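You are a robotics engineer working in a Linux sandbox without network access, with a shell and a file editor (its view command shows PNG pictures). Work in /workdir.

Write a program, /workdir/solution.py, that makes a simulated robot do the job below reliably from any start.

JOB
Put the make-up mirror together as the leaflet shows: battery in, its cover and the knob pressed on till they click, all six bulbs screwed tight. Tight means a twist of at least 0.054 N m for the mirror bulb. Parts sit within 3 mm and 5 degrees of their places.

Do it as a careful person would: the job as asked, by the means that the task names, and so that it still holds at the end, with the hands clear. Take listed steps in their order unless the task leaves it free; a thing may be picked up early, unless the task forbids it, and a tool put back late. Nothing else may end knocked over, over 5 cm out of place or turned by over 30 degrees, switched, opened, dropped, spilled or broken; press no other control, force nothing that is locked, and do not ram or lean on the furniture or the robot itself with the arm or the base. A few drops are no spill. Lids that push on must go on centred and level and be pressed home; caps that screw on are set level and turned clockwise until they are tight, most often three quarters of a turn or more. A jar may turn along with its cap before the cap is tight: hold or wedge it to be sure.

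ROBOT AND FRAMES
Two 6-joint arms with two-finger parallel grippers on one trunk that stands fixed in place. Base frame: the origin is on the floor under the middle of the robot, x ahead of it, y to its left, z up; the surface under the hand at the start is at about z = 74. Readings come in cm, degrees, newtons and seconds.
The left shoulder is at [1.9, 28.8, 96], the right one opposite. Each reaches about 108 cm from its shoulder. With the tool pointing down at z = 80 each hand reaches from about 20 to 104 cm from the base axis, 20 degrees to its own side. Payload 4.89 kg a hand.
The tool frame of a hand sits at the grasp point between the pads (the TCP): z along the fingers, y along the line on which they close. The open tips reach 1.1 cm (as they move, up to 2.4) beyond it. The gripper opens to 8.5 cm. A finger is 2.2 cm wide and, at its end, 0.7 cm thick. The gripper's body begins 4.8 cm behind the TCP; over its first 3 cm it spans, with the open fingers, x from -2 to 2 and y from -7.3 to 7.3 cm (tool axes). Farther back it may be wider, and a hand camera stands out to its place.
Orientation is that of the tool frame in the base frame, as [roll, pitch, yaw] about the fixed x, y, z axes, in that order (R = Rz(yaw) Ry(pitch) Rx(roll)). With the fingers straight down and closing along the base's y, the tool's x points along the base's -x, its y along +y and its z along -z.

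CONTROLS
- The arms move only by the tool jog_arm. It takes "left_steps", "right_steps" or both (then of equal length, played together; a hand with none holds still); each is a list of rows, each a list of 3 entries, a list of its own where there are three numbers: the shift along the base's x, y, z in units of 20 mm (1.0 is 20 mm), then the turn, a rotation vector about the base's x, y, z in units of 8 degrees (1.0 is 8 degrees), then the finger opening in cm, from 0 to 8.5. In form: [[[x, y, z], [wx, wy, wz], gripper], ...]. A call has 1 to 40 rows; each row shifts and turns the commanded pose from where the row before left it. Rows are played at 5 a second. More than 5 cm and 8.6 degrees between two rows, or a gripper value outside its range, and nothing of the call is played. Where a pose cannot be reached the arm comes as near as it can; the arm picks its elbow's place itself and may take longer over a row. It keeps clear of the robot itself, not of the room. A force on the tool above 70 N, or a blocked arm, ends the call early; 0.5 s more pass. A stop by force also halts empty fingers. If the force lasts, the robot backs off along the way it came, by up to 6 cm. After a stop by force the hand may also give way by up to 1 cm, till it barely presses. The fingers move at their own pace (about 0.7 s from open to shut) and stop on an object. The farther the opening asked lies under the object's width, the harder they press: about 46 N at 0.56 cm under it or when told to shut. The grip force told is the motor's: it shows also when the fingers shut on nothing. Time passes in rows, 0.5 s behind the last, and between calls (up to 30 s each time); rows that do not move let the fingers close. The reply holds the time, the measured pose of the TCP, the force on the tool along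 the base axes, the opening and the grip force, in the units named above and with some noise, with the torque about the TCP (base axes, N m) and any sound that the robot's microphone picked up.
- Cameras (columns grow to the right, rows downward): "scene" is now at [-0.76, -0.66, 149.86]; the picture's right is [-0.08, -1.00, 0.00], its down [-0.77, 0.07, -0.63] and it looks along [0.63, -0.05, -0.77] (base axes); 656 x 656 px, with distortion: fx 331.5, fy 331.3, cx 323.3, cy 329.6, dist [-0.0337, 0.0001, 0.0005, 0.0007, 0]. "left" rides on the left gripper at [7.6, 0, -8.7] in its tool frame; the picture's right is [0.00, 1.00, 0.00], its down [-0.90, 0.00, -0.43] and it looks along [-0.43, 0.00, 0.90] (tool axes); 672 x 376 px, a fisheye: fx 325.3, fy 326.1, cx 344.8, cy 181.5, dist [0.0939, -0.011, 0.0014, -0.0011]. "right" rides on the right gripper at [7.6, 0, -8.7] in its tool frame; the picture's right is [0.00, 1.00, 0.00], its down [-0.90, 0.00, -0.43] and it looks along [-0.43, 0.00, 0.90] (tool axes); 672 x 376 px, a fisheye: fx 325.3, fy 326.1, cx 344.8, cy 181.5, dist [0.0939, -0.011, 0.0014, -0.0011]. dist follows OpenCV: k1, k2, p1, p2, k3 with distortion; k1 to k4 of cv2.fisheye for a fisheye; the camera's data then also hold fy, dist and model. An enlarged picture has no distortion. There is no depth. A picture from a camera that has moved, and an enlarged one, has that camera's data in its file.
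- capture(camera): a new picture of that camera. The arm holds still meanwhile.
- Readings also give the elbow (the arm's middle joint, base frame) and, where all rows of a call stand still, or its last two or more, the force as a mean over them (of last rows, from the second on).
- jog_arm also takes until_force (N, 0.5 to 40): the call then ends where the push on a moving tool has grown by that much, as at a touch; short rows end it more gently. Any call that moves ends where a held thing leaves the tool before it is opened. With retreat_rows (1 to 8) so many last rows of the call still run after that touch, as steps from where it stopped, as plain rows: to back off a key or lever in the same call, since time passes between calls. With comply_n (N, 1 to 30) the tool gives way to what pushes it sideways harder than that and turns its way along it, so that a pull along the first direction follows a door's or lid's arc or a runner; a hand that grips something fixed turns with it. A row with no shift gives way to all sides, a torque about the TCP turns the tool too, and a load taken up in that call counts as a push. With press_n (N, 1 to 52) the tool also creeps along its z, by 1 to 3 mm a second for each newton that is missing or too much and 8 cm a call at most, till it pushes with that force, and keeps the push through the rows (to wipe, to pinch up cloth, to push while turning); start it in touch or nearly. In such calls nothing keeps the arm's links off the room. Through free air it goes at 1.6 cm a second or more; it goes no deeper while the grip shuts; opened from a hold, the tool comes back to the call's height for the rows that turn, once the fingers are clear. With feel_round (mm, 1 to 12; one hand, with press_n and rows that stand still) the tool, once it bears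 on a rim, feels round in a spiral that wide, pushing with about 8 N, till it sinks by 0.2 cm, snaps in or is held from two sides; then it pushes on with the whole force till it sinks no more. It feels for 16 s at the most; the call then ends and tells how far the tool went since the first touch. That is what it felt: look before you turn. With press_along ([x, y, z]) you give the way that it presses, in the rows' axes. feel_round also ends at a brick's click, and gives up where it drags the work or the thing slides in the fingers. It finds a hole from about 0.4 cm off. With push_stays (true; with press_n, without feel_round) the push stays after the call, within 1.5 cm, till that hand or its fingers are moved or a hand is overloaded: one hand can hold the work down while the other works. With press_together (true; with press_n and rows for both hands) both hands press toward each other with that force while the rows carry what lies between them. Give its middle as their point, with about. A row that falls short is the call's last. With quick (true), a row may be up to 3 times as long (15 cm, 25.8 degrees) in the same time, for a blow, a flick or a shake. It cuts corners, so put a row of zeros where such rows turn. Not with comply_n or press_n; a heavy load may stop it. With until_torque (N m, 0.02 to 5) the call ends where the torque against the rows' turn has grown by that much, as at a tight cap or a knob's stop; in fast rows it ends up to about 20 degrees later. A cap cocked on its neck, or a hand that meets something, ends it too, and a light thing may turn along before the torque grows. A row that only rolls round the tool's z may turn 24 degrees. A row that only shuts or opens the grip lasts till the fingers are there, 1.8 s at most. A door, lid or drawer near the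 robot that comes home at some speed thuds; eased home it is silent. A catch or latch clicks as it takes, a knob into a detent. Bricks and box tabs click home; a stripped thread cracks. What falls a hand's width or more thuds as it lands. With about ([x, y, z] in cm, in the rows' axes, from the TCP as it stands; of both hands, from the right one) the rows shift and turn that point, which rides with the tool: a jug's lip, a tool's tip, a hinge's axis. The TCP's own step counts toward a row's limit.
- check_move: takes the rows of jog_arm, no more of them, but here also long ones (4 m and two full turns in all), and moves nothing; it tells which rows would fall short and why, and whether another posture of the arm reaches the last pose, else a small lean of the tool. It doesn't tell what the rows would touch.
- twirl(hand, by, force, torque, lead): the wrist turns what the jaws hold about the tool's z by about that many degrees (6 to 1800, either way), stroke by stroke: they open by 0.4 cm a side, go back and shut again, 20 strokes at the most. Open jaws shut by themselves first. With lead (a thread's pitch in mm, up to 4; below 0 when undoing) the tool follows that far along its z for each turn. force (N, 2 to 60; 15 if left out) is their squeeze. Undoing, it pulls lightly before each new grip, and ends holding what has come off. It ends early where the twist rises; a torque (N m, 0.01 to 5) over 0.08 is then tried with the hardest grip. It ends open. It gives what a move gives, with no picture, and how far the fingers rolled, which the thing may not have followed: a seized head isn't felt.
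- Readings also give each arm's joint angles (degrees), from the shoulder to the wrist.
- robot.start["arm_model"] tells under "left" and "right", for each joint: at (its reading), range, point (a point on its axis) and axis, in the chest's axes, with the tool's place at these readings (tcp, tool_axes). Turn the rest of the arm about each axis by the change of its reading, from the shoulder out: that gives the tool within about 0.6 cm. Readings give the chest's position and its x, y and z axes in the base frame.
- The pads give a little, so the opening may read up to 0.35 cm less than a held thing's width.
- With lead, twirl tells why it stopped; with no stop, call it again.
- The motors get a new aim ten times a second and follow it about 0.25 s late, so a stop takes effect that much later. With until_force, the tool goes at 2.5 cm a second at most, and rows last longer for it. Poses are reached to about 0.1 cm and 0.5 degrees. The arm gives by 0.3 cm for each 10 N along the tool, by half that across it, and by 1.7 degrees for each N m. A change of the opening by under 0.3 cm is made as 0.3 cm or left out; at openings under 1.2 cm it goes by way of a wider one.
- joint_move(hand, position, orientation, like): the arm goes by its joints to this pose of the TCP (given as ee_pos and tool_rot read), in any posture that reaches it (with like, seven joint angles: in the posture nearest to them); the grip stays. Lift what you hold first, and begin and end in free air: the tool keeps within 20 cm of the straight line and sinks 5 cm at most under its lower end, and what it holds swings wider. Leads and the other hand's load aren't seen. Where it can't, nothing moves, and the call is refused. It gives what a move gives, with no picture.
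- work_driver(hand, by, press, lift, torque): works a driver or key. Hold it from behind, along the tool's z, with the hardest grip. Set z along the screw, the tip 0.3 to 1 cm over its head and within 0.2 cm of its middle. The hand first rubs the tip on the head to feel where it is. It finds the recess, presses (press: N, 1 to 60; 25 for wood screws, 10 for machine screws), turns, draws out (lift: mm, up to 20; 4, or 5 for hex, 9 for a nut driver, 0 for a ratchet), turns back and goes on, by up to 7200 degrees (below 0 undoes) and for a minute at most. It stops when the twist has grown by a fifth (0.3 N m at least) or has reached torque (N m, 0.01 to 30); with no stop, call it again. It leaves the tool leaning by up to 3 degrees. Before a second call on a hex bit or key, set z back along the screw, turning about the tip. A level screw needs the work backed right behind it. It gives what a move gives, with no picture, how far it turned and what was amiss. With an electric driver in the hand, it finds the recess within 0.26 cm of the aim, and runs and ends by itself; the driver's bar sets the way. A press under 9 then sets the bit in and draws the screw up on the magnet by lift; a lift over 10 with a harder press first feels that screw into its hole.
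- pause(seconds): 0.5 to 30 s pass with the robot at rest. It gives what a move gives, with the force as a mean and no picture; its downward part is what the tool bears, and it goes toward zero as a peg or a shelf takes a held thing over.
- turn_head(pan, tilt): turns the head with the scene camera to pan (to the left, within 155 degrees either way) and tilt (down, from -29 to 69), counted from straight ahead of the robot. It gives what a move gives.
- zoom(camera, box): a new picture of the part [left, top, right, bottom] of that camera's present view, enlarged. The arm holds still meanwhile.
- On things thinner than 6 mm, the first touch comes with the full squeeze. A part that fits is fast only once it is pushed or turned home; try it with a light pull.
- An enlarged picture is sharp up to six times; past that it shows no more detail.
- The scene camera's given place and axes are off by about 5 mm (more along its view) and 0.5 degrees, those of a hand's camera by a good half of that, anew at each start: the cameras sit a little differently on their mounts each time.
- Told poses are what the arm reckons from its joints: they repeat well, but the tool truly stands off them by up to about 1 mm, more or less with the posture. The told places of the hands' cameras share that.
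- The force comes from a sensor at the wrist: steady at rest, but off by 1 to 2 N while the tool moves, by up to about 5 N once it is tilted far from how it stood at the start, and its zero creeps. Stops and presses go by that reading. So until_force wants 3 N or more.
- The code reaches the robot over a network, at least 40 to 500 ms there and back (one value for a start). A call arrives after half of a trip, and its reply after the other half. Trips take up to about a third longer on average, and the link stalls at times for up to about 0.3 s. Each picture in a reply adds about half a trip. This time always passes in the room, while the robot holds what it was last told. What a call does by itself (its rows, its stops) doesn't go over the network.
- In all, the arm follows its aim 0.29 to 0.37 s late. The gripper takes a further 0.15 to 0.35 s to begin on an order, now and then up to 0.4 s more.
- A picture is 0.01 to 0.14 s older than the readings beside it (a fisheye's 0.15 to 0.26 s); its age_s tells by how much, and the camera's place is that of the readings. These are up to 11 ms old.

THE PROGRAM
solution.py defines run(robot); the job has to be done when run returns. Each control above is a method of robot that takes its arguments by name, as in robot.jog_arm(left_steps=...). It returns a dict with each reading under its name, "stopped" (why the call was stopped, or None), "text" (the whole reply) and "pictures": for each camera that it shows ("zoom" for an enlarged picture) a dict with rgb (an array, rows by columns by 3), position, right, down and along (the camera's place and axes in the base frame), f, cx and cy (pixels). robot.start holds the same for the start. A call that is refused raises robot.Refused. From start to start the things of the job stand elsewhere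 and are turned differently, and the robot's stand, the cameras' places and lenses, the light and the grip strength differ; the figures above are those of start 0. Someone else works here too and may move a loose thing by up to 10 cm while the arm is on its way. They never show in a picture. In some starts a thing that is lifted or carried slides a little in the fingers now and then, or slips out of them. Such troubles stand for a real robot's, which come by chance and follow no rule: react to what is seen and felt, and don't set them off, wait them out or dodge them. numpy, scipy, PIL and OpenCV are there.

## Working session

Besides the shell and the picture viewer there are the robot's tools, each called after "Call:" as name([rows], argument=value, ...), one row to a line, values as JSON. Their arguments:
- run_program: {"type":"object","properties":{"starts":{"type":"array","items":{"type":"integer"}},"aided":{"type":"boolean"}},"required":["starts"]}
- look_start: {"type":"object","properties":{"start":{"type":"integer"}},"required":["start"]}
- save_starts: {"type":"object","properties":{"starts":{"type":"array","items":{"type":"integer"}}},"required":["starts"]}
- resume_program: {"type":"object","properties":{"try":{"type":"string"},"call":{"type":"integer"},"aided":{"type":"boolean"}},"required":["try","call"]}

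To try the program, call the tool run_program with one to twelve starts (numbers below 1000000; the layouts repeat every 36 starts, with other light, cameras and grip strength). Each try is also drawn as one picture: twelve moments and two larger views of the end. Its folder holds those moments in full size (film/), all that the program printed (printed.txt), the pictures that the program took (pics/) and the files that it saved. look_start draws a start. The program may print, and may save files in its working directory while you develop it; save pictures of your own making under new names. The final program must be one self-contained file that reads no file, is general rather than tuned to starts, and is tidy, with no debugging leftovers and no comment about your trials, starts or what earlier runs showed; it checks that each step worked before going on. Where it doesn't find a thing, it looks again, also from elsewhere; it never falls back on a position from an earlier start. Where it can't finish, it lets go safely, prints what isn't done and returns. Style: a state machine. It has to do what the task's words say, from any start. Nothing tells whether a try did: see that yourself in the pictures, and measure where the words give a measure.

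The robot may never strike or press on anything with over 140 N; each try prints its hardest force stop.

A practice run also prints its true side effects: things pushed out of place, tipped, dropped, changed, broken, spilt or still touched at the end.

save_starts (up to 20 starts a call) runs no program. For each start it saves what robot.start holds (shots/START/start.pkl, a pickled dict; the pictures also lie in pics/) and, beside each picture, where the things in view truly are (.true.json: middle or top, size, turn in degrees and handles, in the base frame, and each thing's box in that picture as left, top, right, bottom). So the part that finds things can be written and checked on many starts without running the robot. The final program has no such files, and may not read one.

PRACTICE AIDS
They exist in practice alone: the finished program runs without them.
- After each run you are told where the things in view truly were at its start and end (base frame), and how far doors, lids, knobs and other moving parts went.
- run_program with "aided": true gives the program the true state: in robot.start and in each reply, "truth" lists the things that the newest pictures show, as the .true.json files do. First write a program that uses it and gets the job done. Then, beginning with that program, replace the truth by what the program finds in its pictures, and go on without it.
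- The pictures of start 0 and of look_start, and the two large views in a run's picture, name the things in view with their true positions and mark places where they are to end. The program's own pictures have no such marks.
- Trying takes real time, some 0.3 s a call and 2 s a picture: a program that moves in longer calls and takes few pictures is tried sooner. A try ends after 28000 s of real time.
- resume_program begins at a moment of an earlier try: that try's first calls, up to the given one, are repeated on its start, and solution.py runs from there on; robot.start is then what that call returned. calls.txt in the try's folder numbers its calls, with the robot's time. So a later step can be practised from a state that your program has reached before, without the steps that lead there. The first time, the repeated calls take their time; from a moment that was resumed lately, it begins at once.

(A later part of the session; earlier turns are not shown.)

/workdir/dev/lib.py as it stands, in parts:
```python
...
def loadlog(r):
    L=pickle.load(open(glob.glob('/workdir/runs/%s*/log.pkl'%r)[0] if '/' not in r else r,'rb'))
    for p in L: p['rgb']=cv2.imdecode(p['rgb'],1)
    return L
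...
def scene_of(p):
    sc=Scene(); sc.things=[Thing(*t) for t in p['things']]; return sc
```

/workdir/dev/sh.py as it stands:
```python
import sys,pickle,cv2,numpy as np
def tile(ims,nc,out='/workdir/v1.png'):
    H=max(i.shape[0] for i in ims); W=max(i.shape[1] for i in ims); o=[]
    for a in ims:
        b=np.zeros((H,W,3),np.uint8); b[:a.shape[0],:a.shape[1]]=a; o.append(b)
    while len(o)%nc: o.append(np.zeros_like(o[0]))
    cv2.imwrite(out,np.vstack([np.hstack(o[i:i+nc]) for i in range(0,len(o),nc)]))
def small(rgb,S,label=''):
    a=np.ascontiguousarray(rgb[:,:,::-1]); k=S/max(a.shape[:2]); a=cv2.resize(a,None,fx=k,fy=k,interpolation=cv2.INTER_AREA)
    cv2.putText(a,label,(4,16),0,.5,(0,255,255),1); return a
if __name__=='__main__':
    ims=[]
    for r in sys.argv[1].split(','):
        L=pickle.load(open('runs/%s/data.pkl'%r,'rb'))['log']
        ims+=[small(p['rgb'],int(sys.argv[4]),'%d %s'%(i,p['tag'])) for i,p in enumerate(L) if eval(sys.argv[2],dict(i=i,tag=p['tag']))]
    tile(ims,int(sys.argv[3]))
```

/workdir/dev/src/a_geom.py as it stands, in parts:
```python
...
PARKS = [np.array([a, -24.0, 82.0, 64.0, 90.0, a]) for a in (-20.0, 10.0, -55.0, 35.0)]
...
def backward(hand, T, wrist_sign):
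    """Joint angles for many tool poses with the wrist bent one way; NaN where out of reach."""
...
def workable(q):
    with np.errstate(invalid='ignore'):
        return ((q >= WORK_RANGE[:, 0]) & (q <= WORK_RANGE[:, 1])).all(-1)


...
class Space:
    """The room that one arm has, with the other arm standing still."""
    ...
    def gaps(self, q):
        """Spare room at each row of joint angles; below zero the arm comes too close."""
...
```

Call:
run_program(starts=[0,1,2,3,4,5,6,8,11,13,17,19], aided=true)

```text
start 0: the program ran to its end; ended at 1804 s after 632 calls; force stops 0; side effects: none; picture: runs/018_start0/film.png
truly, at the start (base frame, cm): mirror battery middle [73.4, 12.6, 75.8], turned -20.0 degrees; mirror frame middle [93.7, 23.0, 78.7], turned -135.0 degrees; battery cover middle [54.2, -5.1, 76.0], turned 63.0 degrees; dimmer knob middle [55.9, 8.2, 75.3], turned -31.0 degrees; mirror bulb middle [65.7, -3.1, 76.5], turned 74.0 degrees; mirror bulb middle [43.4, -13.9, 75.7], turned 101.0 degrees; mirror bulb middle [64.8, -18.2, 76.5], turned 159.0 degrees; mirror bulb middle [79.9, -11.0, 76.5], turned -134.0 degrees; mirror bulb middle [70.7, -28.5, 75.5], turned -7.0 degrees; mirror bulb middle [51.7, -28.6, 75.5], turned -32.0 degrees; mirror parts board middle [77.4, 6.0, 76.0], turned -135.0 degrees; mirror foot middle [79.6, 2.5, 77.4], turned -135.0 degrees; mirror leaflet middle [101.0, -12.6, 87.3], turned -133.0 degrees
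truly, at the end (base frame, cm): mirror frame middle [81.5, 0.8, 91.4], turned -135.0 degrees; battery cover middle [80.4, 7.5, 77.7], turned 45.0 degrees; dimmer knob middle [73.3, 0.4, 77.5], turned -65.0 degrees; mirror bulb middle [73.7, -2.2, 102.6], turned 165.0 degrees; mirror bulb middle [73.9, -2.4, 94.8], turned 48.0 degrees; mirror bulb middle [84.6, 8.4, 94.8], turned 48.0 degrees; mirror bulb middle [74.0, -2.5, 87.0], turned -134.0 degrees; mirror bulb middle [84.4, 8.6, 102.6], turned 44.0 degrees; mirror bulb middle [84.7, 8.3, 87.0], turned 46.0 degrees
The mirror is put together.

start 1: the program ran to its end; ended at 1583 s after 556 calls; force stops 0; side effects: none; picture: runs/018_start1/film.png
truly, at the start (base frame, cm): mirror battery middle [84.8, 27.1, 75.8], turned -138.0 degrees; mirror frame middle [104.3, 33.6, 78.7], turned -135.0 degrees; battery cover middle [57.6, 5.6, 76.0], turned 140.0 degrees; dimmer knob middle [79.8, 21.4, 75.6], turned 164.0 degrees; mirror bulb middle [75.5, 8.2, 76.5], turned 101.0 degrees; mirror bulb middle [69.9, -1.9, 76.5], turned 23.0 degrees; mirror bulb middle [65.8, -4.6, 76.5], turned -54.0 degrees; mirror bulb middle [86.5, -6.5, 76.5], turned -89.0 degrees; mirror bulb middle [59.6, -11.3, 75.7], turned -82.0 degrees; mirror bulb middle [73.1, -16.3, 76.5], turned 143.0 degrees; mirror parts board middle [88.0, 16.6, 76.0], turned -135.0 degrees; mirror foot middle [90.2, 13.1, 77.4], turned -135.0 degrees
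truly, at the end (base frame, cm): mirror frame middle [92.0, 11.2, 91.4], turned -135.0 degrees; battery cover middle [90.9, 18.0, 77.7], turned -134.0 degrees; dimmer knob middle [83.9, 10.9, 77.5], turned 149.0 degrees; mirror bulb middle [95.1, 18.9, 94.8], turned 37.0 degrees; mirror bulb middle [95.2, 18.8, 87.0], turned -133.0 degrees; mirror bulb middle [84.4, 8.1, 94.8], turned -144.0 degrees; mirror bulb middle [84.2, 8.3, 102.6], turned -134.0 degrees; mirror bulb middle [94.9, 19.0, 102.6], turned 42.0 degrees; mirror bulb middle [84.5, 8.0, 87.0], turned 30.0 degrees
The mirror is put together.

start 2: the program ran to its end; ended at 2209 s after 975 calls; force stops 1, the hardest at 81 N; side effects: vanity bulb1 is still touched; picture: runs/018_start2/film.png
truly, at the start (base frame, cm): mirror battery middle [31.9, 1.5, 75.8], turned -114.0 degrees; mirror frame middle [45.0, 37.5, 78.7], turned -90.0 degrees; battery cover middle [40.5, -13.5, 76.0], turned -105.0 degrees; dimmer knob middle [32.7, 10.8, 75.6], turned -179.0 degrees; mirror bulb middle [33.1, -10.0, 76.5], turned -108.0 degrees; mirror bulb middle [36.9, -21.5, 76.5], turned 30.0 degrees; mirror bulb middle [52.9, -12.0, 76.5], turned -7.0 degrees; mirror bulb middle [60.7, 4.2, 76.5], turned -62.0 degrees; mirror bulb middle [58.8, -12.0, 76.5], turned 113.0 degrees; mirror bulb middle [60.0, -20.5, 76.5], turned -106.0 degrees; mirror foot middle [49.5, 13.0, 77.4], turned -90.0 degrees; mirror leaflet middle [75.8, 13.5, 87.3], turned -91.0 degrees; mirror parts board middle [45.5, 14.0, 76.0], turned -90.0 degrees
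truly, at the end (base frame, cm): mirror frame middle [14.9, -3.1, 87.5], turned -101.0 degrees; battery cover middle [17.9, 1.5, 72.5], turned -99.0 degrees; dimmer knob middle [16.3, -8.2, 71.3], turned 171.0 degrees; mirror bulb middle [12.9, -10.0, 81.7], turned 174.0 degrees; mirror bulb middle [12.0, 5.1, 89.6], turned 87.0 degrees; mirror bulb middle [4.7, -9.4, 95.0], turned -35.0 degrees; mirror bulb middle [8.1, 5.4, 96.3], turned 72.0 degrees; mirror bulb middle [9.1, -9.8, 88.5], turned -92.0 degrees
press_knob: the knob is not where it was
screw_bulbs: the left hand was stopped on its way: stopped in row 15 (left hand): the held
recover: the bulb is no longer held
Not done: bulb 6

start 3: the program ran to its end; ended at 1655 s after 603 calls; force stops 0; side effects: none; picture: runs/018_start3/film.png
truly, at the start (base frame, cm): mirror battery middle [70.9, 25.9, 75.8], turned 101.0 degrees; mirror frame middle [97.2, 40.6, 78.7], turned -135.0 degrees; battery cover middle [74.6, -22.8, 75.2], turned 129.0 degrees; dimmer knob middle [77.9, 30.8, 75.6], turned 89.0 degrees; mirror bulb middle [67.9, 12.5, 76.6], turned 153.0 degrees; mirror bulb middle [84.8, -13.8, 75.7], turned -42.0 degrees; mirror bulb middle [56.5, -4.0, 75.7], turned 171.0 degrees; mirror bulb middle [96.1, 19.7, 76.5], turned 80.0 degrees; mirror bulb middle [56.9, 12.4, 76.5], turned 32.0 degrees; mirror bulb middle [55.1, 3.3, 76.5], turned 140.0 degrees; mirror parts board middle [81.0, 23.7, 76.0], turned -135.0 degrees; mirror foot middle [83.1, 20.1, 77.4], turned -135.0 degrees
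truly, at the end (base frame, cm): mirror frame middle [85.0, 18.4, 91.4], turned -135.0 degrees; battery cover middle [83.9, 25.1, 77.7], turned -135.0 degrees; dimmer knob middle [76.8, 18.0, 77.5], turned 73.0 degrees; mirror bulb middle [87.9, 26.1, 102.6], turned 46.0 degrees; mirror bulb middle [88.2, 25.8, 87.0], turned -134.0 degrees; mirror bulb middle [88.1, 26.0, 94.8], turned 173.0 degrees; mirror bulb middle [77.2, 15.4, 102.6], turned -137.0 degrees; mirror bulb middle [77.5, 15.1, 87.0], turned 42.0 degrees; mirror bulb middle [77.3, 15.2, 94.8], turned 77.0 degrees
The mirror is put together.

start 4: the program ran to its end; ended at 1587 s after 586 calls; force stops 0; side effects: none; picture: runs/018_start4/film.png
truly, at the start (base frame, cm): mirror battery middle [73.6, 24.2, 75.8], turned 80.0 degrees; mirror frame middle [97.2, 33.6, 78.7], turned -135.0 degrees; battery cover middle [57.1, 6.5, 76.0], turned 147.0 degrees; dimmer knob middle [58.9, 18.3, 75.3], turned 143.0 degrees; mirror bulb middle [68.3, 1.6, 76.6], turned 180.0 degrees; mirror bulb middle [49.4, -6.0, 75.7], turned 32.0 degrees; mirror bulb middle [73.9, -11.2, 76.3], turned -106.0 degrees; mirror bulb middle [75.8, 0.8, 76.5], turned 55.0 degrees; mirror bulb middle [59.6, -15.4, 75.7], turned -51.0 degrees; mirror bulb middle [54.7, -10.8, 75.7], turned -57.0 degrees; mirror parts board middle [81.0, 16.6, 76.0], turned -135.0 degrees; mirror foot middle [83.1, 13.1, 77.4], turned -135.0 degrees
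truly, at the end (base frame, cm): mirror frame middle [84.9, 11.2, 91.4], turned -135.0 degrees; battery cover middle [83.8, 18.0, 77.7], turned -135.0 degrees; dimmer knob middle [76.7, 10.9, 77.5], turned 86.0 degrees; mirror bulb middle [88.0, 18.9, 94.8], turned 47.0 degrees; mirror bulb middle [77.2, 8.2, 102.6], turned -135.0 degrees; mirror bulb middle [87.9, 19.0, 102.6], turned 46.0 degrees; mirror bulb middle [77.3, 8.1, 94.8], turned 45.0 degrees; mirror bulb middle [77.5, 8.0, 87.0], turned -133.0 degrees; mirror bulb middle [88.2, 18.8, 87.0], turned -132.0 degrees
stand_bulbs: the bulb is not where it was
The mirror is put together.

start 5: the program ran to its end; ended at 1587 s after 542 calls; force stops 0; side effects: none; picture: runs/018_start5/film.png
truly, at the start (base frame, cm): mirror battery middle [54.9, 6.7, 75.7], turned 102.0 degrees; mirror frame middle [97.2, 26.5, 78.7], turned -135.0 degrees; battery cover middle [65.4, -8.6, 76.0], turned -47.0 degrees; dimmer knob middle [76.4, 22.3, 75.6], turned -92.0 degrees; mirror bulb middle [60.4, 2.9, 76.5], turned 105.0 degrees; mirror bulb middle [52.6, -15.4, 75.7], turned -45.0 degrees; mirror bulb middle [40.6, -10.8, 75.5], turned -9.0 degrees; mirror bulb middle [90.2, -8.5, 75.7], turned -56.0 degrees; mirror bulb middle [72.7, -23.9, 75.7], turned 16.0 degrees; mirror bulb middle [62.2, -23.9, 75.7], turned -53.0 degrees; mirror parts board middle [81.0, 9.5, 76.0], turned -135.0 degrees; mirror foot middle [83.1, 6.0, 77.4], turned -135.0 degrees; mirror leaflet middle [102.2, -12.2, 87.3], turned -136.0 degrees
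truly, at the end (base frame, cm): mirror frame middle [84.9, 4.2, 91.4], turned -135.0 degrees; battery cover middle [83.8, 10.9, 77.7], turned 45.0 degrees; dimmer knob middle [76.7, 3.8, 77.5], turned -106.0 degrees; mirror bulb middle [88.0, 11.8, 94.8], turned -137.0 degrees; mirror bulb middle [88.2, 11.7, 87.0], turned -133.0 degrees; mirror bulb middle [87.9, 11.9, 102.6], turned -134.0 degrees; mirror bulb middle [90.2, -8.5, 75.7], turned -56.0 degrees; mirror bulb middle [77.3, 1.0, 94.8], turned -142.0 degrees; mirror bulb middle [77.4, 0.9, 87.0], turned -120.0 degrees
stand_bulbs: the bulb lies differently from what was planned for
screw_bulbs: the bulb cannot be reached
screw_bulbs: the bulb cannot be reached
Not done: bulb 6

start 6: the program ran to its end; ended at 1961 s after 685 calls; force stops 0; side effects: none; picture: runs/018_start6/film.png
truly, at the start (base frame, cm): mirror battery middle [32.5, 4.6, 75.8], turned -80.0 degrees; mirror frame middle [40.0, 42.5, 78.7], turned -90.0 degrees; battery cover middle [26.4, -8.4, 76.0], turned -177.0 degrees; dimmer knob middle [29.9, 36.4, 75.6], turned -20.0 degrees; mirror bulb middle [26.7, 10.0, 76.5], turned 62.0 degrees; mirror bulb middle [48.6, -5.8, 76.5], turned -7.0 degrees; mirror bulb middle [39.8, -6.0, 76.5], turned 27.0 degrees; mirror bulb middle [53.5, 3.5, 76.5], turned -13.0 degrees; mirror bulb middle [30.7, -25.9, 75.7], turned 46.0 degrees; mirror bulb middle [58.2, -17.0, 75.7], turned 56.0 degrees; mirror leaflet middle [68.6, 13.4, 87.3], turned -88.0 degrees; mirror foot middle [44.5, 18.0, 77.4], turned -90.0 degrees; mirror parts board middle [40.5, 19.0, 76.0], turned -90.0 degrees
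truly, at the end (base frame, cm): mirror frame middle [51.3, 17.9, 91.4], turned -90.0 degrees; battery cover middle [45.7, 21.9, 77.7], turned -89.0 degrees; dimmer knob middle [45.7, 11.9, 77.5], turned -52.0 degrees; mirror bulb middle [48.3, 10.3, 87.0], turned 92.0 degrees; mirror bulb middle [48.0, 10.3, 102.6], turned 93.0 degrees; mirror bulb middle [48.1, 25.5, 94.8], turned 92.0 degrees; mirror bulb middle [47.9, 25.5, 102.6], turned 89.0 degrees; mirror bulb middle [48.2, 25.5, 87.0], turned 82.0 degrees; mirror bulb middle [48.2, 10.3, 94.8], turned 90.0 degrees
stand_bulbs: the bulb is not where it was
stand_bulbs: the bulb could not be brought into its place
stand_bulbs: the bulb cannot be made out between the fingers
The mirror is put together.

start 8: the program ran to its end; ended at 583 s after 281 calls; force stops 0; side effects: none; picture: runs/018_start8/film.png
truly, at the start (base frame, cm): mirror battery middle [58.5, -0.9, 75.8], turned 76.0 degrees; mirror frame middle [93.7, 30.0, 78.7], turned -135.0 degrees; battery cover middle [47.1, -4.1, 76.0], turned -136.0 degrees; dimmer knob middle [78.1, 22.4, 75.6], turned 54.0 degrees; mirror bulb middle [62.8, 14.3, 76.5], turned -70.0 degrees; mirror bulb middle [71.9, -24.5, 75.7], turned -172.0 degrees; mirror bulb middle [61.1, -10.0, 76.3], turned 22.0 degrees; mirror bulb middle [68.5, -4.0, 76.5], turned -60.0 degrees; mirror bulb middle [78.4, -23.8, 75.7], turned 146.0 degrees; mirror bulb middle [57.9, -18.1, 76.5], turned 136.0 degrees; mirror parts board middle [77.4, 13.1, 76.0], turned -135.0 degrees; mirror foot middle [79.6, 9.5, 77.4], turned -135.0 degrees
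truly, at the end (base frame, cm): mirror frame middle [81.6, 7.5, 91.4], turned -135.0 degrees; battery cover middle [80.3, 14.5, 77.7], turned -135.0 degrees; dimmer knob middle [73.2, 7.4, 77.5], turned 39.0 degrees; mirror bulb middle [56.5, -10.6, 77.8], turned 55.0 degrees; mirror bulb middle [73.1, -6.1, 77.8], turned 175.0 degrees; mirror bulb middle [61.9, -5.3, 77.8], turned -93.0 degrees; mirror bulb middle [68.5, -4.0, 76.5], turned -60.0 degrees; mirror bulb middle [67.9, -11.3, 77.8], turned -88.0 degrees; mirror bulb middle [67.2, -0.1, 77.8], turned -135.0 degrees
raise_frame: the frame did not stay in its place
survey: the frame was not found
survey: the frame was not found
Not done: frame, bulb 1, bulb 2, bulb 3, bulb 4, bulb 5, bulb 6

start 11: the program ran to its end; ended at 827 s after 311 calls; force stops 0; side effects: none; picture: runs/018_start11/film.png
truly, at the start (base frame, cm): mirror battery middle [35.5, 55.6, 75.8], turned -134.0 degrees; mirror frame middle [50.0, 77.5, 78.7], turned -90.0 degrees; battery cover middle [38.3, 17.2, 75.9], turned -28.0 degrees; dimmer knob middle [43.6, 52.4, 75.6], turned -132.0 degrees; mirror bulb middle [46.8, 36.6, 76.5], turned 14.0 degrees; mirror bulb middle [46.6, 19.7, 76.5], turned -92.0 degrees; mirror bulb middle [56.5, 22.4, 76.5], turned 141.0 degrees; mirror bulb middle [65.0, 47.7, 76.5], turned -39.0 degrees; mirror bulb middle [56.0, 28.3, 76.5], turned -72.0 degrees; mirror bulb middle [44.0, 27.0, 76.5], turned -108.0 degrees; mirror foot middle [54.5, 53.0, 77.4], turned -90.0 degrees; mirror parts board middle [50.5, 54.0, 76.0], turned -90.0 degrees
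truly, at the end (base frame, cm): mirror frame middle [57.5, 52.6, 91.4], turned -91.0 degrees; battery cover middle [51.8, 56.8, 77.7], turned 89.0 degrees; dimmer knob middle [51.5, 46.8, 77.5], turned -143.0 degrees; mirror bulb middle [54.6, 60.3, 87.1], turned -91.0 degrees; mirror bulb middle [53.7, 45.1, 87.1], turned -91.0 degrees; mirror bulb middle [56.5, 22.4, 76.5], turned 141.0 degrees; mirror bulb middle [61.0, 30.0, 77.8], turned -63.0 degrees; mirror bulb middle [56.0, 28.2, 76.5], turned -72.0 degrees; mirror bulb middle [61.0, 37.5, 77.8], turned 37.0 degrees; mirror foot middle [54.7, 52.7, 77.4], turned -91.0 degrees; mirror parts board middle [50.5, 54.0, 76.0], turned -90.0 degrees; mirror leaflet middle [80.6, 54.0, 87.3], turned -88.0 degrees
insert_battery: the battery is no longer held
stand_bulbs: the bulb is not where it was
screw_bulbs: there is no free way for the left arm
finish: there is no free way for the left arm
Not done: bulb 2, bulb 3, bulb 4, bulb 5, bulb 6

start 13: the program ran to its end; ended at 975 s after 400 calls; force stops 0; side effects: none; picture: runs/018_start13/film.png
truly, at the start (base frame, cm): mirror battery middle [38.4, 42.4, 75.8], turned -18.0 degrees; mirror frame middle [45.0, 82.5, 78.7], turned -90.0 degrees; battery cover middle [33.0, 34.2, 76.0], turned -15.0 degrees; dimmer knob middle [29.7, 63.2, 75.6], turned -103.0 degrees; mirror bulb middle [36.8, 55.7, 76.5], turned -39.0 degrees; mirror bulb middle [38.1, 23.5, 76.5], turned 27.0 degrees; mirror bulb middle [63.4, 29.3, 75.7], turned 163.0 degrees; mirror bulb middle [62.5, 36.3, 75.7], turned -24.0 degrees; mirror bulb middle [59.3, 19.3, 75.5], turned -91.0 degrees; mirror bulb middle [48.2, 11.3, 75.5], turned 179.0 degrees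; mirror foot middle [49.5, 58.0, 77.4], turned -90.0 degrees; mirror parts board middle [45.5, 59.0, 76.0], turned -90.0 degrees; mirror leaflet middle [74.9, 68.9, 87.3], turned -90.0 degrees
truly, at the end (base frame, cm): mirror frame middle [56.3, 57.9, 91.4], turned -90.0 degrees; battery cover middle [50.5, 62.0, 77.7], turned 90.0 degrees; dimmer knob middle [50.5, 52.0, 77.5], turned -134.0 degrees; mirror bulb middle [47.5, 35.0, 77.8], turned 101.0 degrees; mirror bulb middle [53.3, 65.5, 87.1], turned -90.0 degrees; mirror bulb middle [56.0, 42.6, 77.8], turned -13.0 degrees; mirror bulb middle [47.6, 42.5, 77.8], turned 2.0 degrees; mirror bulb middle [56.0, 35.0, 77.8], turned 10.0 degrees; mirror bulb middle [52.6, 50.3, 87.1], turned -90.0 degrees
press_cover: the left hand was stopped on its way: stopped in row 8 (left hand): the held 
recover: the cover is no longer held
stand_bulbs: the bulb lies differently: the fingers met something
Not done: bulb 2, bulb 3, bulb 4, bulb 5, bulb 6

start 17: the program ran to its end; ended at 1693 s after 661 calls; force stops 0; side effects: none; picture: runs/018_start17/film.png
truly, at the start (base frame, cm): mirror battery middle [31.4, 10.0, 75.8], turned -106.0 degrees; mirror frame middle [40.0, 42.5, 78.7], turned -90.0 degrees; battery cover middle [35.2, -7.4, 76.0], turned -159.0 degrees; dimmer knob middle [28.1, 17.6, 75.6], turned -147.0 degrees; mirror bulb middle [41.0, 5.0, 76.5], turned 27.0 degrees; mirror bulb middle [58.9, -7.2, 75.7], turned 45.0 degrees; mirror bulb middle [36.2, -18.9, 75.7], turned -130.0 degrees; mirror bulb middle [54.6, 0.4, 76.5], turned 163.0 degrees; mirror bulb middle [48.9, -19.0, 75.5], turned -66.0 degrees; mirror bulb middle [29.0, -28.3, 75.5], turned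 120.0 degrees; mirror leaflet middle [69.2, 28.1, 87.3], turned -87.0 degrees; mirror foot middle [44.5, 18.0, 77.4], turned -90.0 degrees; mirror parts board middle [40.5, 19.0, 76.0], turned -90.0 degrees
truly, at the end (base frame, cm): mirror frame middle [51.3, 18.0, 91.4], turned -91.0 degrees; battery cover middle [45.8, 22.1, 77.7], turned -90.0 degrees; dimmer knob middle [45.7, 12.1, 77.5], turned -138.0 degrees; mirror bulb middle [47.8, 10.5, 102.6], turned -90.0 degrees; mirror bulb middle [48.2, 10.5, 87.0], turned 92.0 degrees; mirror bulb middle [47.9, 25.7, 102.6], turned 98.0 degrees; mirror bulb middle [48.3, 25.7, 87.0], turned 87.0 degrees; mirror bulb middle [48.1, 25.7, 94.8], turned 84.0 degrees; mirror bulb middle [48.0, 10.5, 94.8], turned -139.0 degrees
stand_bulbs: the bulb is not where it was
stand_bulbs: the bulb cannot be made out between the fingers
recover: the bulb cannot be made out between the fingers
The mirror is put together.

start 19: the program ran to its end; ended at 1544 s after 587 calls; force stops 0; side effects: none; picture: runs/018_start19/film.png
truly, at the start (base frame, cm): mirror battery middle [80.4, 16.7, 75.8], turned -82.0 degrees; mirror frame middle [97.2, 19.4, 78.7], turned -135.0 degrees; battery cover middle [47.1, -18.1, 75.8], turned -11.0 degrees; dimmer knob middle [74.2, 5.0, 75.6], turned -178.0 degrees; mirror bulb middle [62.7, 7.5, 76.5], turned 56.0 degrees; mirror bulb middle [60.9, -35.3, 75.5], turned -164.0 degrees; mirror bulb middle [62.6, -19.2, 76.5], turned -113.0 degrees; mirror bulb middle [94.7, -4.1, 76.5], turned 143.0 degrees; mirror bulb middle [56.0, -7.3, 76.5], turned 113.0 degrees; mirror bulb middle [58.7, -24.9, 76.5], turned 69.0 degrees; mirror parts board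 middle [81.0, 2.5, 76.0], turned -135.0 degrees; mirror leaflet middle [100.5, -20.1, 87.3], turned -135.0 degrees; mirror foot middle [83.1, -1.1, 77.4], turned -135.0 degrees
truly, at the end (base frame, cm): mirror frame middle [84.9, -2.9, 91.4], turned -135.0 degrees; battery cover middle [83.8, 3.8, 77.7], turned 45.0 degrees; dimmer knob middle [76.8, -3.3, 77.5], turned 167.0 degrees; mirror bulb middle [77.3, -6.0, 94.8], turned 46.0 degrees; mirror bulb middle [88.2, 4.6, 87.0], turned -139.0 degrees; mirror bulb middle [87.9, 4.9, 102.6], turned 112.0 degrees; mirror bulb middle [88.0, 4.7, 94.8], turned -115.0 degrees; mirror bulb middle [74.3, -19.0, 76.5], turned 65.0 degrees; mirror bulb middle [77.5, -6.2, 87.0], turned 42.0 degrees
stand_bulbs: the bulb cannot be made out between the fingers
recover: the bulb cannot be made out between the fingers
recover: the bulb cannot be made out between the fingers
Not done: bulb 6
```

```bash
cd /workdir; cat > dev/ev.sh <<'EOF'
#!/bin/bash
# usage: ev.sh RUN  -> setbacks of all starts
for d in /workdir/runs/$1*; do echo "== $(basename $d) $(tail -1 $d/notes.txt)"; grep SETBACK $d/notes.txt | cut -c1-${2:-170} | awk '{k=$4$5$6$7$8$9$10; if(k!=p) print; p=k}'; done
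EOF
chmod +x dev/ev.sh; dev/ev.sh 018
```

```text
== 018_start0 1803 c632 end cpu 58
== 018_start1 1582 c556 end cpu 46
== 018_start11 826 c311 end cpu 38
98 c44 SETBACK insert_battery the battery is no longer held
299 c130 SETBACK stand_bulbs the bulb is not where it was
826 c311 SETBACK screw_bulbs there is no free way for the left arm
== 018_start13 975 c400 end cpu 48
145 c66 SETBACK press_cover the left hand was stopped on its way: stopped in row 8 (left hand): the held thing left the tool; the commanded pose is now the measured one
145 c66 SETBACK recover the cover is no longer held
374 c169 SETBACK stand_bulbs the bulb lies differently: the fingers met something
959 c397 SETBACK screw_bulbs there is no free way for the left arm
== 018_start17 1692 c661 end cpu 55
251 c131 SETBACK stand_bulbs the bulb is not where it was
321 c163 SETBACK stand_bulbs the bulb cannot be made out between the fingers
323 c165 SETBACK recover the bulb cannot be made out between the fingers
334 c172 SETBACK recover the bulb had to be set down
1488 c590 SETBACK screw_bulbs the bulb could not be brought into its place
== 018_start19 1544 c587 end cpu 66
251 c123 SETBACK stand_bulbs the bulb cannot be made out between the fingers
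253 c125 SETBACK recover the bulb cannot be made out between the fingers
265 c132 SETBACK recover the bulb had to be set down
1505 c566 SETBACK screw_bulbs the bulb cannot be reached
== 018_start2 2209 c975 end cpu 105
158 c79 SETBACK press_knob the knob is not where it was
1762 c745 SETBACK screw_bulbs the left hand was stopped on its way: stopped in row 15 (left hand): the held thing left the tool; the commanded pose is now the measured on
1762 c745 SETBACK recover the bulb is no longer held
1780 c755 SETBACK survey the left hand was stopped on its way: stopped in row 8 (left hand): the force on the tool passed its limit at 81 N (the readings are from after t
1827 c779 SETBACK screw_bulbs a bulb was not found
1909 c827 SETBACK screw_bulbs the bulb is not where it was
1981 c856 SETBACK screw_bulbs a bulb was not found
== 018_start3 1654 c603 end cpu 55
== 018_start4 1586 c586 end cpu 51
232 c113 SETBACK stand_bulbs the bulb is not where it was
== 018_start5 1586 c542 end cpu 68
255 c113 SETBACK stand_bulbs the bulb lies differently from what was planned for
1518 c508 SETBACK screw_bulbs the bulb cannot be reached
== 018_start6 1961 c685 end cpu 56
306 c129 SETBACK stand_bulbs the bulb is not where it was
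398 c179 SETBACK stand_bulbs the bulb could not be brought into its place
543 c239 SETBACK stand_bulbs the bulb cannot be made out between the fingers
545 c241 SETBACK recover the bulb cannot be made out between the fingers
559 c248 SETBACK recover the bulb had to be set down
== 018_start8 582 c281 end cpu 89
440 c212 SETBACK raise_frame the frame did not stay in its place
453 c219 SETBACK survey the frame was not found
```

```bash
cd /workdir; awk '$1>=1600 && $1<=1830' runs/018_start2/notes.txt | cut -c1-230
```

```text
1601 c623 turned 0.85 None 2.25 [] |bul err [-0.21 -0.11 0.05] tilt 90/90 |fra err [-0.19 0.00 -0.08] tilt 89/90
1604 c625 pull 0.70 -1.60
1606 c627 pull 0.70 -1.72
1609 c629 pull 0.70 -1.77
1611 c631 pull 0.70 -1.78
1613 c633 pull 0.70 -1.70
1616 c635 pull 0.70 -1.73
1618 c637 pull 0.70 -1.77
1621 c639 pull 0.70 -1.79
1622 c640 stroke 5 -1.00 210.00 315.00
1623 c643 held bulb 0.54 0.39 [-0.08 0.08 0.07 -1.50 -1.92 0.84] [-0.11 0.08 0.08 1.63 -10.47 -0.21] |bul err [-0.20 -0.01 -0.02] tilt 90/88 |bul err [-0.22 0.16 -0.00] tilt 90/90 #116
1623 c643 socket 5 0.71 [0.22 0.12 0.04 0.05 0.93 -0.41] |fra err [-0.10 0.02 -0.05] tilt 90/89 #117
1623 c643  |fra err [-0.10 0.02 -0.05] tilt 90/89 #118
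1631 c650 in 0.52 0.66 False 0.01 |bul err [-0.20 0.00 -0.03] tilt 90/88 |fra err [-0.10 0.02 -0.05] tilt 90/89
1633 c652 turned 0.52 None 0.03 [] |bul err [-0.20 0.00 -0.03] tilt 90/88 |fra err [-0.10 0.02 -0.05] tilt 90/89
1636 c654 pull 0.52 -0.01
1638 c656 pull 0.53 0.02
1641 c658 pull 0.53 0.11
1643 c660 pull 0.53 0.06
1646 c662 pull 0.53 0.08
1648 c664 pull 0.53 0.14
1650 c666 pull 0.53 0.12
1653 c668 pull 0.53 0.15
1654 c669 stroke 5 -1.00 45.00 135.00
1657 c672 held bulb 0.67 0.53 [-0.10 -0.04 -0.02 -2.81 1.53 0.35] [-0.22 -0.03 0.33 0.21 -25.04 0.02] |bul err [-0.04 0.03 -0.10] tilt 92/90 |bul err [0.19 0.21 -0.66] tilt 92/65 #119
1657 c672 socket 5 0.67 [-1.89 -0.46 -0.00 -0.15 -1.40 -4.45] |fra err [-0.03 0.20 -0.13] tilt 92/91 #120
1657 c672  |fra err [-0.03 0.20 -0.13] tilt 92/91 #121
1668 c679 in 0.28 0.66 True 5.20 |bul err [-0.08 -0.05 -0.13] tilt 92/91 |fra err [0.07 0.30 -0.03] tilt 92/91
1674 c681 turned 0.38 None 5.75 [] |bul err [-0.05 0.09 0.13] tilt 92/91 |fra err [0.07 0.40 -0.03] tilt 92/91
1677 c683 pull 0.32 -4.23
1679 c685 pull 0.22 -2.17
1682 c687 pull 0.18 -1.30
1684 c689 pull 0.07 -0.14
1687 c691 pull -0.14 0.22
1689 c693 pull -0.25 0.05
1691 c695 pull -0.36 0.15
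1694 c697 pull -0.55 0.03
1695 c698 stroke 5 -1.00 45.00 135.00
1701 c701 held bulb 0.68 0.57 [0.31 0.02 -0.05 -9.37 0.03 2.34] [-0.01 -0.00 0.52 -8.47 -0.88 1.58] |bul err [0.09 -0.03 -0.23] tilt 90/88 |bul err [0.59 0.12 -0.64] tilt 90/88 #122
1701 c701 socket 5 0.58 [-2.45 -0.46 0.09 -0.56 0.62 -10.68] |fra err [0.33 0.10 -0.03] tilt 89/90 #123
1701 c701  |fra err [0.33 0.10 -0.03] tilt 89/90 #124
1706 c707 held bulb 0.72 0.72 [0.09 -0.02 -0.14 -0.90 0.59 0.24] [0.12 -0.02 -0.18 -0.87 0.25 0.38] |bul err [-0.12 -0.05 -0.09] tilt 92/91 |bul err [-0.16 -0.05 -0.05] tilt 92/90 #125
1706 c707 socket 5 0.57 [-0.92 0.41 -0.06 -0.25 -0.56 -0.71] |fra err [0.11 0.31 -0.09] tilt 92/91 #126
1706 c707  |fra err [0.11 0.31 -0.09] tilt 92/91 #127
1716 c714 in 0.11 0.66 True 4.40 |bul err [-0.07 -0.00 -0.23] tilt 92/91 |fra err [0.11 0.11 -0.09] tilt 92/91
1718 c715 stroke 5 -1.00 60.00 135.00
1720 c718 held bulb 0.71 0.70 [0.10 0.00 -0.03 0.86 2.29 -0.30] [0.11 0.00 -0.04 0.94 2.43 -0.01] |bul err [-0.15 -0.00 -0.14] tilt 95/93 |bul err [-0.16 -0.01 -0.13] tilt 95/93 #128
1720 c718 socket 5 0.65 [-1.83 0.41 0.35 -1.05 -3.38 -1.02] |fra err [0.06 0.14 -0.13] tilt 95/94 #129
1720 c718  |fra err [0.06 0.14 -0.13] tilt 95/94 #130
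1732 c725 in 0.63 0.66 False 1.91 |bul err [-0.19 -0.02 -0.06] tilt 94/94 |fra err [-0.14 0.14 0.07] tilt 94/94
1737 c727 turned 0.85 None 0.48 [] |bul err [-0.16 0.16 0.08] tilt 94/95 |fra err [-0.24 0.14 0.07] tilt 94/94
1740 c729 pull 0.76 -0.05
1742 c731 pull 0.63 0.13
1745 c733 pull 0.46 0.31
1747 c735 pull 0.35 0.13
1749 c737 pull 0.17 0.58
1752 c739 pull 0.06 0.60
1754 c741 pull -0.08 0.44
1757 c743 pull -0.23 0.50
1758 c744 stroke 5 -1.00 225.00 150.00
1762 c745 SETBACK screw_bulbs the left hand was stopped on its way: stopped in row 15 (left hand): the held thing left the tool; the commanded pose is now the measured one
1762 c745 SETBACK recover the bulb is no longer held
1773 c748 survey [3.23 -13.13] #131
1773 c749 recognise bulb 0.26 [46.76 -15.98 76.56]@-160 |bul err [3.94 -33.91 -10.80] tilt 91/65 #132
1773 c750 recognise bulb 0.25 [46.41 -9.35 76.89]@-117 |bul err [3.90 -26.84 -10.68] tilt 91/49 #133
1776 c752 survey [6.40 -3.62] #134
1776 c753 recognise bulb 0.21 [55.28 -16.16 76.60]@-149 |bul err [9.28 -32.93 -11.00] tilt 81/62 #135
1776 c754 recognise bulb 0.21 [47.81 -17.70 76.75]@-154 |bul err [1.78 -34.56 -10.87] tilt 81/61 #136
1780 c755 SETBACK survey the left hand was stopped on its way: stopped in row 8 (left hand): the force on the tool passed its limit at 81 N (the readings are from after the stop); the commanded pose is now the measured one
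1782 c757 survey [3.23 -13.13] #137
1785 c759 survey [7.89 0.12] #138
1788 c761 survey [17.82 -13.01] #139
1796 c763 survey [-14.87 -6.88] #140
1799 c765 survey [-5.25 8.70] #141
1799 c766 recognise bulb 0.29 [56.34 -15.54 76.57]@174 |bul err [42.24 -6.76 -5.50] tilt 119/71 #142
1799 c767 recognise bulb 0.29 [48.24 -16.91 76.37]@177 |bul err [34.20 -8.12 -5.76] tilt 119/67 #143
1807 c769 survey [20.57 12.57] #144
1810 c771 survey [36.47 0.86] #145
1810 c772 recognise bulb 0.23 [58.09 -19.42 76.58]@46 |bul err [43.58 -9.22 -5.36] tilt 119/81 #146
1813 c774 survey [40.67 -7.34] #147
1813 c775 recognise bulb 0.29 [27.63 4.52 75.65]@167 |bul err [9.34 -1.22 -8.12] tilt 119/91 #148
1820 c777 survey [-31.99 1.47] #149
1827 c779 survey [44.30 19.91] #150
1827 c779 SETBACK screw_bulbs a bulb was not found
```

View /workdir/runs/018_start2/film.png

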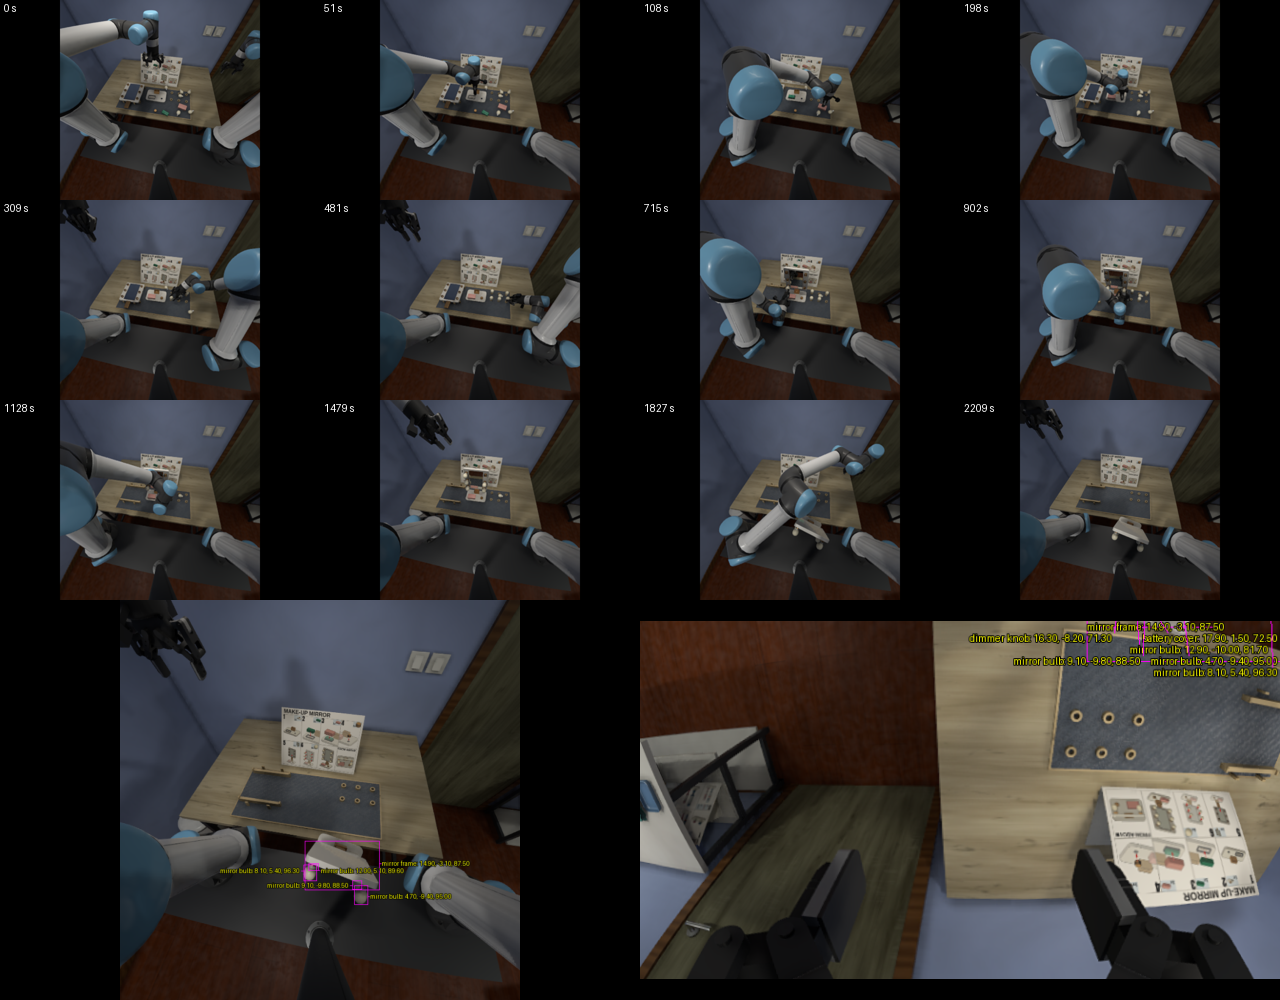

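```bash
cd /workdir; awk '$1>=1540 && $1<=1602' runs/018_start2/notes.txt | cut -c1-200; sed -n 615,670p runs/018_start2/calls.txt | tr '\n' ';'; cat > /tmp/a.py <<'EOF'
exec(open('/workdir/dev/lib.py').read())
L=loadlog('018_start2')
for i in range(112,122):
    p=L[i]; sc=scene_of(p)
    for sg in (1,-1):
        q=backward(p['hand'],p['tool'],sg)[0]; 
        if workable(q): print(i,p['hand'],p['tool'][:3,3],sg,q,Space(p['hand'],[],PARKS[0],3.4).gaps(q))
EOF
python /tmp/a.py
```

```text
1542 c598 above [-1.60 -1.20 -3.70] |bul err [-0.07 -0.10 -0.00] tilt 0/0
1546 c599 lowered 0.05 [-2.00 -0.90 -3.00] [] |bul err [-0.07 -0.02 0.03] tilt 0/0
1550 c601 let go [-2.00 -1.20 -3.80] [] |bul err [-0.06 0.01 -0.02] tilt 0/0
1550 c602 placed bulb 0.67 0.01 [-0.01 0.00 -0.00 -0.16 -0.01 -0.18] |bul err [-0.07 0.02 -0.02] tilt 0/0 #111
1550 c602 take bulb left 2.80 2.80 1.00 -20.00 ('ring', 4)
1563 c606 again bulb 0.75 [0.04 0.05 0.00 0.02 -0.07 0.00] |bul err [-0.02 0.06 -0.02] tilt 0/0 #112
1570 c609 gripped bulb 3.36 18.50 [-0.20 0.10 0.00]
1572 c610 stroke 5 -1.00 210.00 315.00
1582 c614 held bulb 0.59 0.49 [-0.00 -0.02 -0.03 0.45 -0.22 0.28] [0.18 -0.02 -0.19 1.69 -26.47 -0.18] |bul err [-0.04 -0.07 -0.02] tilt 91/91 |bul err [-0.24 -0.19 0.09] tilt 91/110 #113
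1582 c614 socket 5 0.79 [0.62 0.01 0.06 -0.28 0.69 1.00] |fra err [0.01 0.00 -0.08] tilt 90/90 #114
1582 c614  |fra err [0.01 0.00 -0.08] tilt 90/90 #115
1593 c621 in 0.68 0.66 False 0.61 |bul err [0.03 0.01 -0.07] tilt 91/90 |fra err [-0.29 0.00 -0.08] tilt 89/90
1601 c623 turned 0.85 None 2.25 [] |bul err [-0.21 -0.11 0.05] tilt 90/90 |fra err [-0.19 0.00 -0.08] tilt 89/90
615 1584.9 s jog_arm;616 1586.0 s jog_arm;617 1587.1 s jog_arm;618 1588.2 s jog_arm;619 1589.6 s jog_arm;620 1592.5 s jog_arm;621 1593.9 s jog_arm;622 1600.6 s jog_arm;623 1601.9 s jog_arm;624 1603.0 s jog_arm;625 1604.3 s jog_arm;626 1605.4 s jog_arm;627 1606.7 s jog_arm;628 1607.8 s jog_arm;629 1609.0 s jog_arm;630 1610.1 s jog_arm;631 1611.4 s jog_arm;632 1612.5 s jog_arm;633 1613.8 s jog_arm;634 1614.9 s jog_arm;635 1616.2 s jog_arm;636 1617.4 s jog_arm;637 1618.8 s jog_arm;638 1619.8 s jog_arm;639 1621.1 s jog_arm;640 1622.0 s jog_arm;641 1623.5 s jog_arm;642 1623.6 s capture;643 1623.8 s zoom;644 1625.4 s jog_arm;645 1626.2 s jog_arm;646 1627.2 s jog_arm;647 1628.1 s jog_arm;648 1629.4 s jog_arm;649 1630.3 s jog_arm;650 1631.6 s jog_arm;651 1632.6 s jog_arm;652 1633.9 s jog_arm;653 1635.0 s jog_arm;654 1636.3 s jog_arm;655 1637.4 s jog_arm;656 1638.8 s jog_arm;657 1639.9 s jog_arm;658 1641.2 s jog_arm;659 1642.3 s jog_arm;660 1643.6 s jog_arm;661 1644.7 s jog_arm;662 1646.0 s jog_arm;663 1647.1 s jog_arm;664 1648.4 s jog_arm;665 1649.5 s jog_arm;666 1650.8 s jog_arm;667 1651.9 s jog_arm;668 1653.2 s jog_arm;669 1654.2 s jog_arm;670 1657.8 s jog_arm;112 left [46.26 -9.28 84.32] 1 [ 40.95  29.26 105.56 148.5   92.49  10.92] [9.2]
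113 left [ 44.84   5.43 102.35] -1 [  43.62   10.23  132.13   67.52 -124.53  132.19] [4.87]
114 left [ 44.84   5.43 102.35] -1 [  43.62   10.23  132.13   67.52 -124.53  132.19] [4.87]
115 left [ 44.84   5.43 102.35] -1 [  43.62   10.23  132.13   67.52 -124.53  132.19] [4.87]
116 left [ 47.63   5.23 102.81] 1 [ 50.28  38.46 115.61 237.59 154.95 108.08] [-0.99]
116 left [ 47.63   5.23 102.81] -1 [  50.28   18.7   106.06   28.29 -154.95  -71.92] [0.82]
117 left [ 47.63   5.23 102.81] 1 [ 50.28  38.46 115.61 237.59 154.95 108.08] [-0.99]
117 left [ 47.63   5.23 102.81] -1 [  50.28   18.7   106.06   28.29 -154.95  -71.92] [0.82]
118 left [ 47.63   5.23 102.81] 1 [ 50.28  38.46 115.61 237.59 154.95 108.08] [-0.99]
118 left [ 47.63   5.23 102.81] -1 [  50.28   18.7   106.06   28.29 -154.95  -71.92] [0.82]
119 left [ 45.62   5.21 102.91] -1 [  48.8    12.63  108.31   11.62 -141.65    1.46] [0.22]
120 left [ 45.62   5.21 102.91] -1 [  48.8    12.63  108.31   11.62 -141.65    1.46] [0.22]
121 left [ 45.62   5.21 102.91] -1 [  48.8    12.63  108.31   11.62 -141.65    1.46] [0.22]
```

```bash
cd /workdir; for s in 11 13; do echo == $s; grep -v "recog\|survey\| again\| held\| base\| above\| let go\| placed\|  |fra" runs/018_start$s/notes.txt | awk '$1>=560' | cut -c1-200 | head -40; done
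```

```text
== 11
565 c230 take bulb left 0.00 0.00 1.00 -20.00 ('ring', 3)
586 c237 gripped bulb 3.33 17.20 [-1.00 -1.10 2.00]
588 c238 stroke 0 -1.00 285.00 330.00
598 c241 socket 0 0.65 [0.36 -0.27 -0.04 -0.03 -0.06 -1.40] |fra err [0.12 -0.08 -0.04] tilt 90/90 #59
607 c245 in 0.28 0.54 True -0.20 |bul err [-0.11 -0.04 -0.06] tilt 91/90 |fra err [0.22 -0.08 -0.04] tilt 91/90
616 c247 turned 0.51 None 3.16 [] |bul err [-0.06 0.02 0.03] tilt 90/90 |fra err [0.12 -0.08 -0.04] tilt 90/90
619 c249 pull 0.44 -0.74
622 c251 pull 0.38 0.98
625 c253 pull 0.28 2.36
639 c259 socket 0 0.73 [-0.12 -0.03 -0.03 -0.03 -0.06 0.26] |fra err [-0.07 -0.11 -0.06] tilt 90/90 #61
753 c280 twirled 0 [120, 120, 120, 120, 120, (37, 'the twist at t'), (0, 'the twist at t')] 1.08 [] |bul err [0.01 -0.16 -0.07] tilt 90/90 |fra err [0.03 -0.11 -0.06] tilt 90/90
758 c283 take bulb left 0.00 0.00 1.00 -20.00 ('ring', 5)
778 c290 gripped bulb 3.35 18.10 [-0.30 0.40 2.20]
781 c291 stroke 1 -1.00 210.00 330.00
791 c295 socket 1 0.78 [0.02 0.04 0.01 -0.14 -0.09 -0.04] |fra err [0.05 -0.06 -0.06] tilt 90/90 #66
805 c302 in 0.28 0.54 True 0.79 |bul err [-0.08 -0.07 -0.03] tilt 91/90 |fra err [0.15 -0.06 -0.06] tilt 90/90
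814 c304 turned 0.58 None -0.15 [] |bul err [-0.09 0.02 0.00] tilt 90/89 |fra err [0.05 0.04 -0.06] tilt 90/90
817 c306 pull 0.53 0.89
820 c308 pull 0.45 2.45
826 c311 SETBACK screw_bulbs there is no free way for the left arm
826 c311 SETBACK screw_bulbs there is no free way for the left arm
826 c311 SETBACK screw_bulbs there is no free way for the left arm
826 c311 SETBACK screw_bulbs there is no free way for the left arm
826 c311 SETBACK screw_bulbs there is no free way for the left arm
826 c311 SETBACK screw_bulbs there is no free way for the left arm
826 c311 SETBACK screw_bulbs there is no free way for the left arm
826 c311 SETBACK screw_bulbs there is no free way for the left arm
826 c311 SETBACK screw_bulbs there is no free way for the left arm
826 c311 SETBACK screw_bulbs there is no free way for the left arm
826 c311 end cpu 38
== 13
566 c258 lowered -0.03 [0.20 -0.30 3.80] [] |bul err [0.14 0.15 -0.05] tilt 0/0
571 c261 take foot left 0.05 0.00 1.00 -20.00 None
594 c272 gripped foot 3.08 41.90 [1.30 -0.70 1.10]
607 c280 lowered 0.04 [0.90 -0.20 -13.80] [] |foo err [0.10 0.08 0.04] tilt 0/0
619 c285 take frame left 2.28 0.00 1.00 -20.00 seat
638 c292 gripped frame 3.96 41.50 [1.10 -1.00 1.00]
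662 c302 lowered 2.80 [-0.80 -1.10 -4.00] [] |fra err [0.02 0.14 0.00] tilt 90/89
684 c303 felt -0.34 [-0.07 -0.11 -0.34 -0.58 -1.49 1.23] [0.70 -0.70 5.10] [] |fra err [-0.27 0.05 -0.06] tilt 90/91
690 c307 take bulb left 0.00 0.00 1.00 -20.00 ('ring', 5)
711 c315 gripped bulb 3.36 20.80 [0.70 -0.40 1.20]
714 c316 stroke 0 -1.00 285.00 330.00
721 c319 socket 0 0.71 [0.04 -0.07 0.02 -0.27 -0.41 -0.08] |fra err [0.05 0.13 0.06] tilt 90/90 #78
728 c325 socket 0 0.72 [-0.01 -0.02 -0.03 -0.02 -0.02 -0.00] |fra err [0.03 0.11 0.04] tilt 90/90 #81
741 c332 in 0.46 0.54 False 2.69 |bul err [0.01 0.04 0.01] tilt 90/90 |fra err [0.03 0.11 0.04] tilt 90/90
750 c334 turned 0.80 None 1.84 [] |bul err [0.05 0.11 0.07] tilt 89/90 |fra err [-0.07 0.11 0.04] tilt 89/90
752 c336 pull 0.72 -0.51
755 c338 pull 0.67 0.23
758 c340 pull 0.53 2.31
771 c346 socket 0 0.78 [-0.02 0.02 -0.04 0.06 0.16 0.44] |fra err [0.09 0.14 -0.02] tilt 90/90 #83
877 c364 twirled 0 [120, 120, 120, 120, 120, (38, 'the twist at t'), (0, 'the twist at t')] 1.08 [] |bul err [0.13 0.09 -0.06] tilt 90/90 |fra err [0.09 0.14 -0.02] tilt 90/90
881 c367 take bulb left 0.00 0.00 1.00 -20.00 ('ring', 2)
907 c374 gripped bulb 3.36 20.20 [0.80 -0.60 0.80]
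909 c375 stroke 1 -1.00 285.00 330.00
923 c379 socket 1 0.79 [-0.08 0.02 -0.04 -0.13 0.08 -0.02] |fra err [0.02 0.17 -0.07] tilt 90/90 #88
936 c386 in 0.46 0.54 True 0.20 |bul err [0.11 0.07 -0.01] tilt 90/90 |fra err [0.02 0.17 -0.07] tilt 90/90
945 c388 turned 0.70 None 4.30 [] |bul err [0.06 0.01 0.01] tilt 90/90 |fra err [0.02 0.17 -0.07] tilt 90/90
948 c390 pull 0.70 -0.34
951 c392 pull 0.59 1.51
953 c394 pull 0.49 2.69
959 c397 SETBACK screw_bulbs there is no free way for the left arm
959 c397 SETBACK screw_bulbs there is no free way for the left arm
959 c397 SETBACK screw_bulbs there is no free way for the left arm
959 c397 SETBACK screw_bulbs there is no free way for the left arm
959 c397 SETBACK screw_bulbs there is no free way for the left arm
959 c397 SETBACK screw_bulbs there is no free way for the left arm
959 c397 SETBACK screw_bulbs there is no free way for the left arm
959 c397 SETBACK screw_bulbs there is no free way for the left arm
959 c397 SETBACK screw_bulbs there is no free way for the left arm
975 c400 end cpu 48
```

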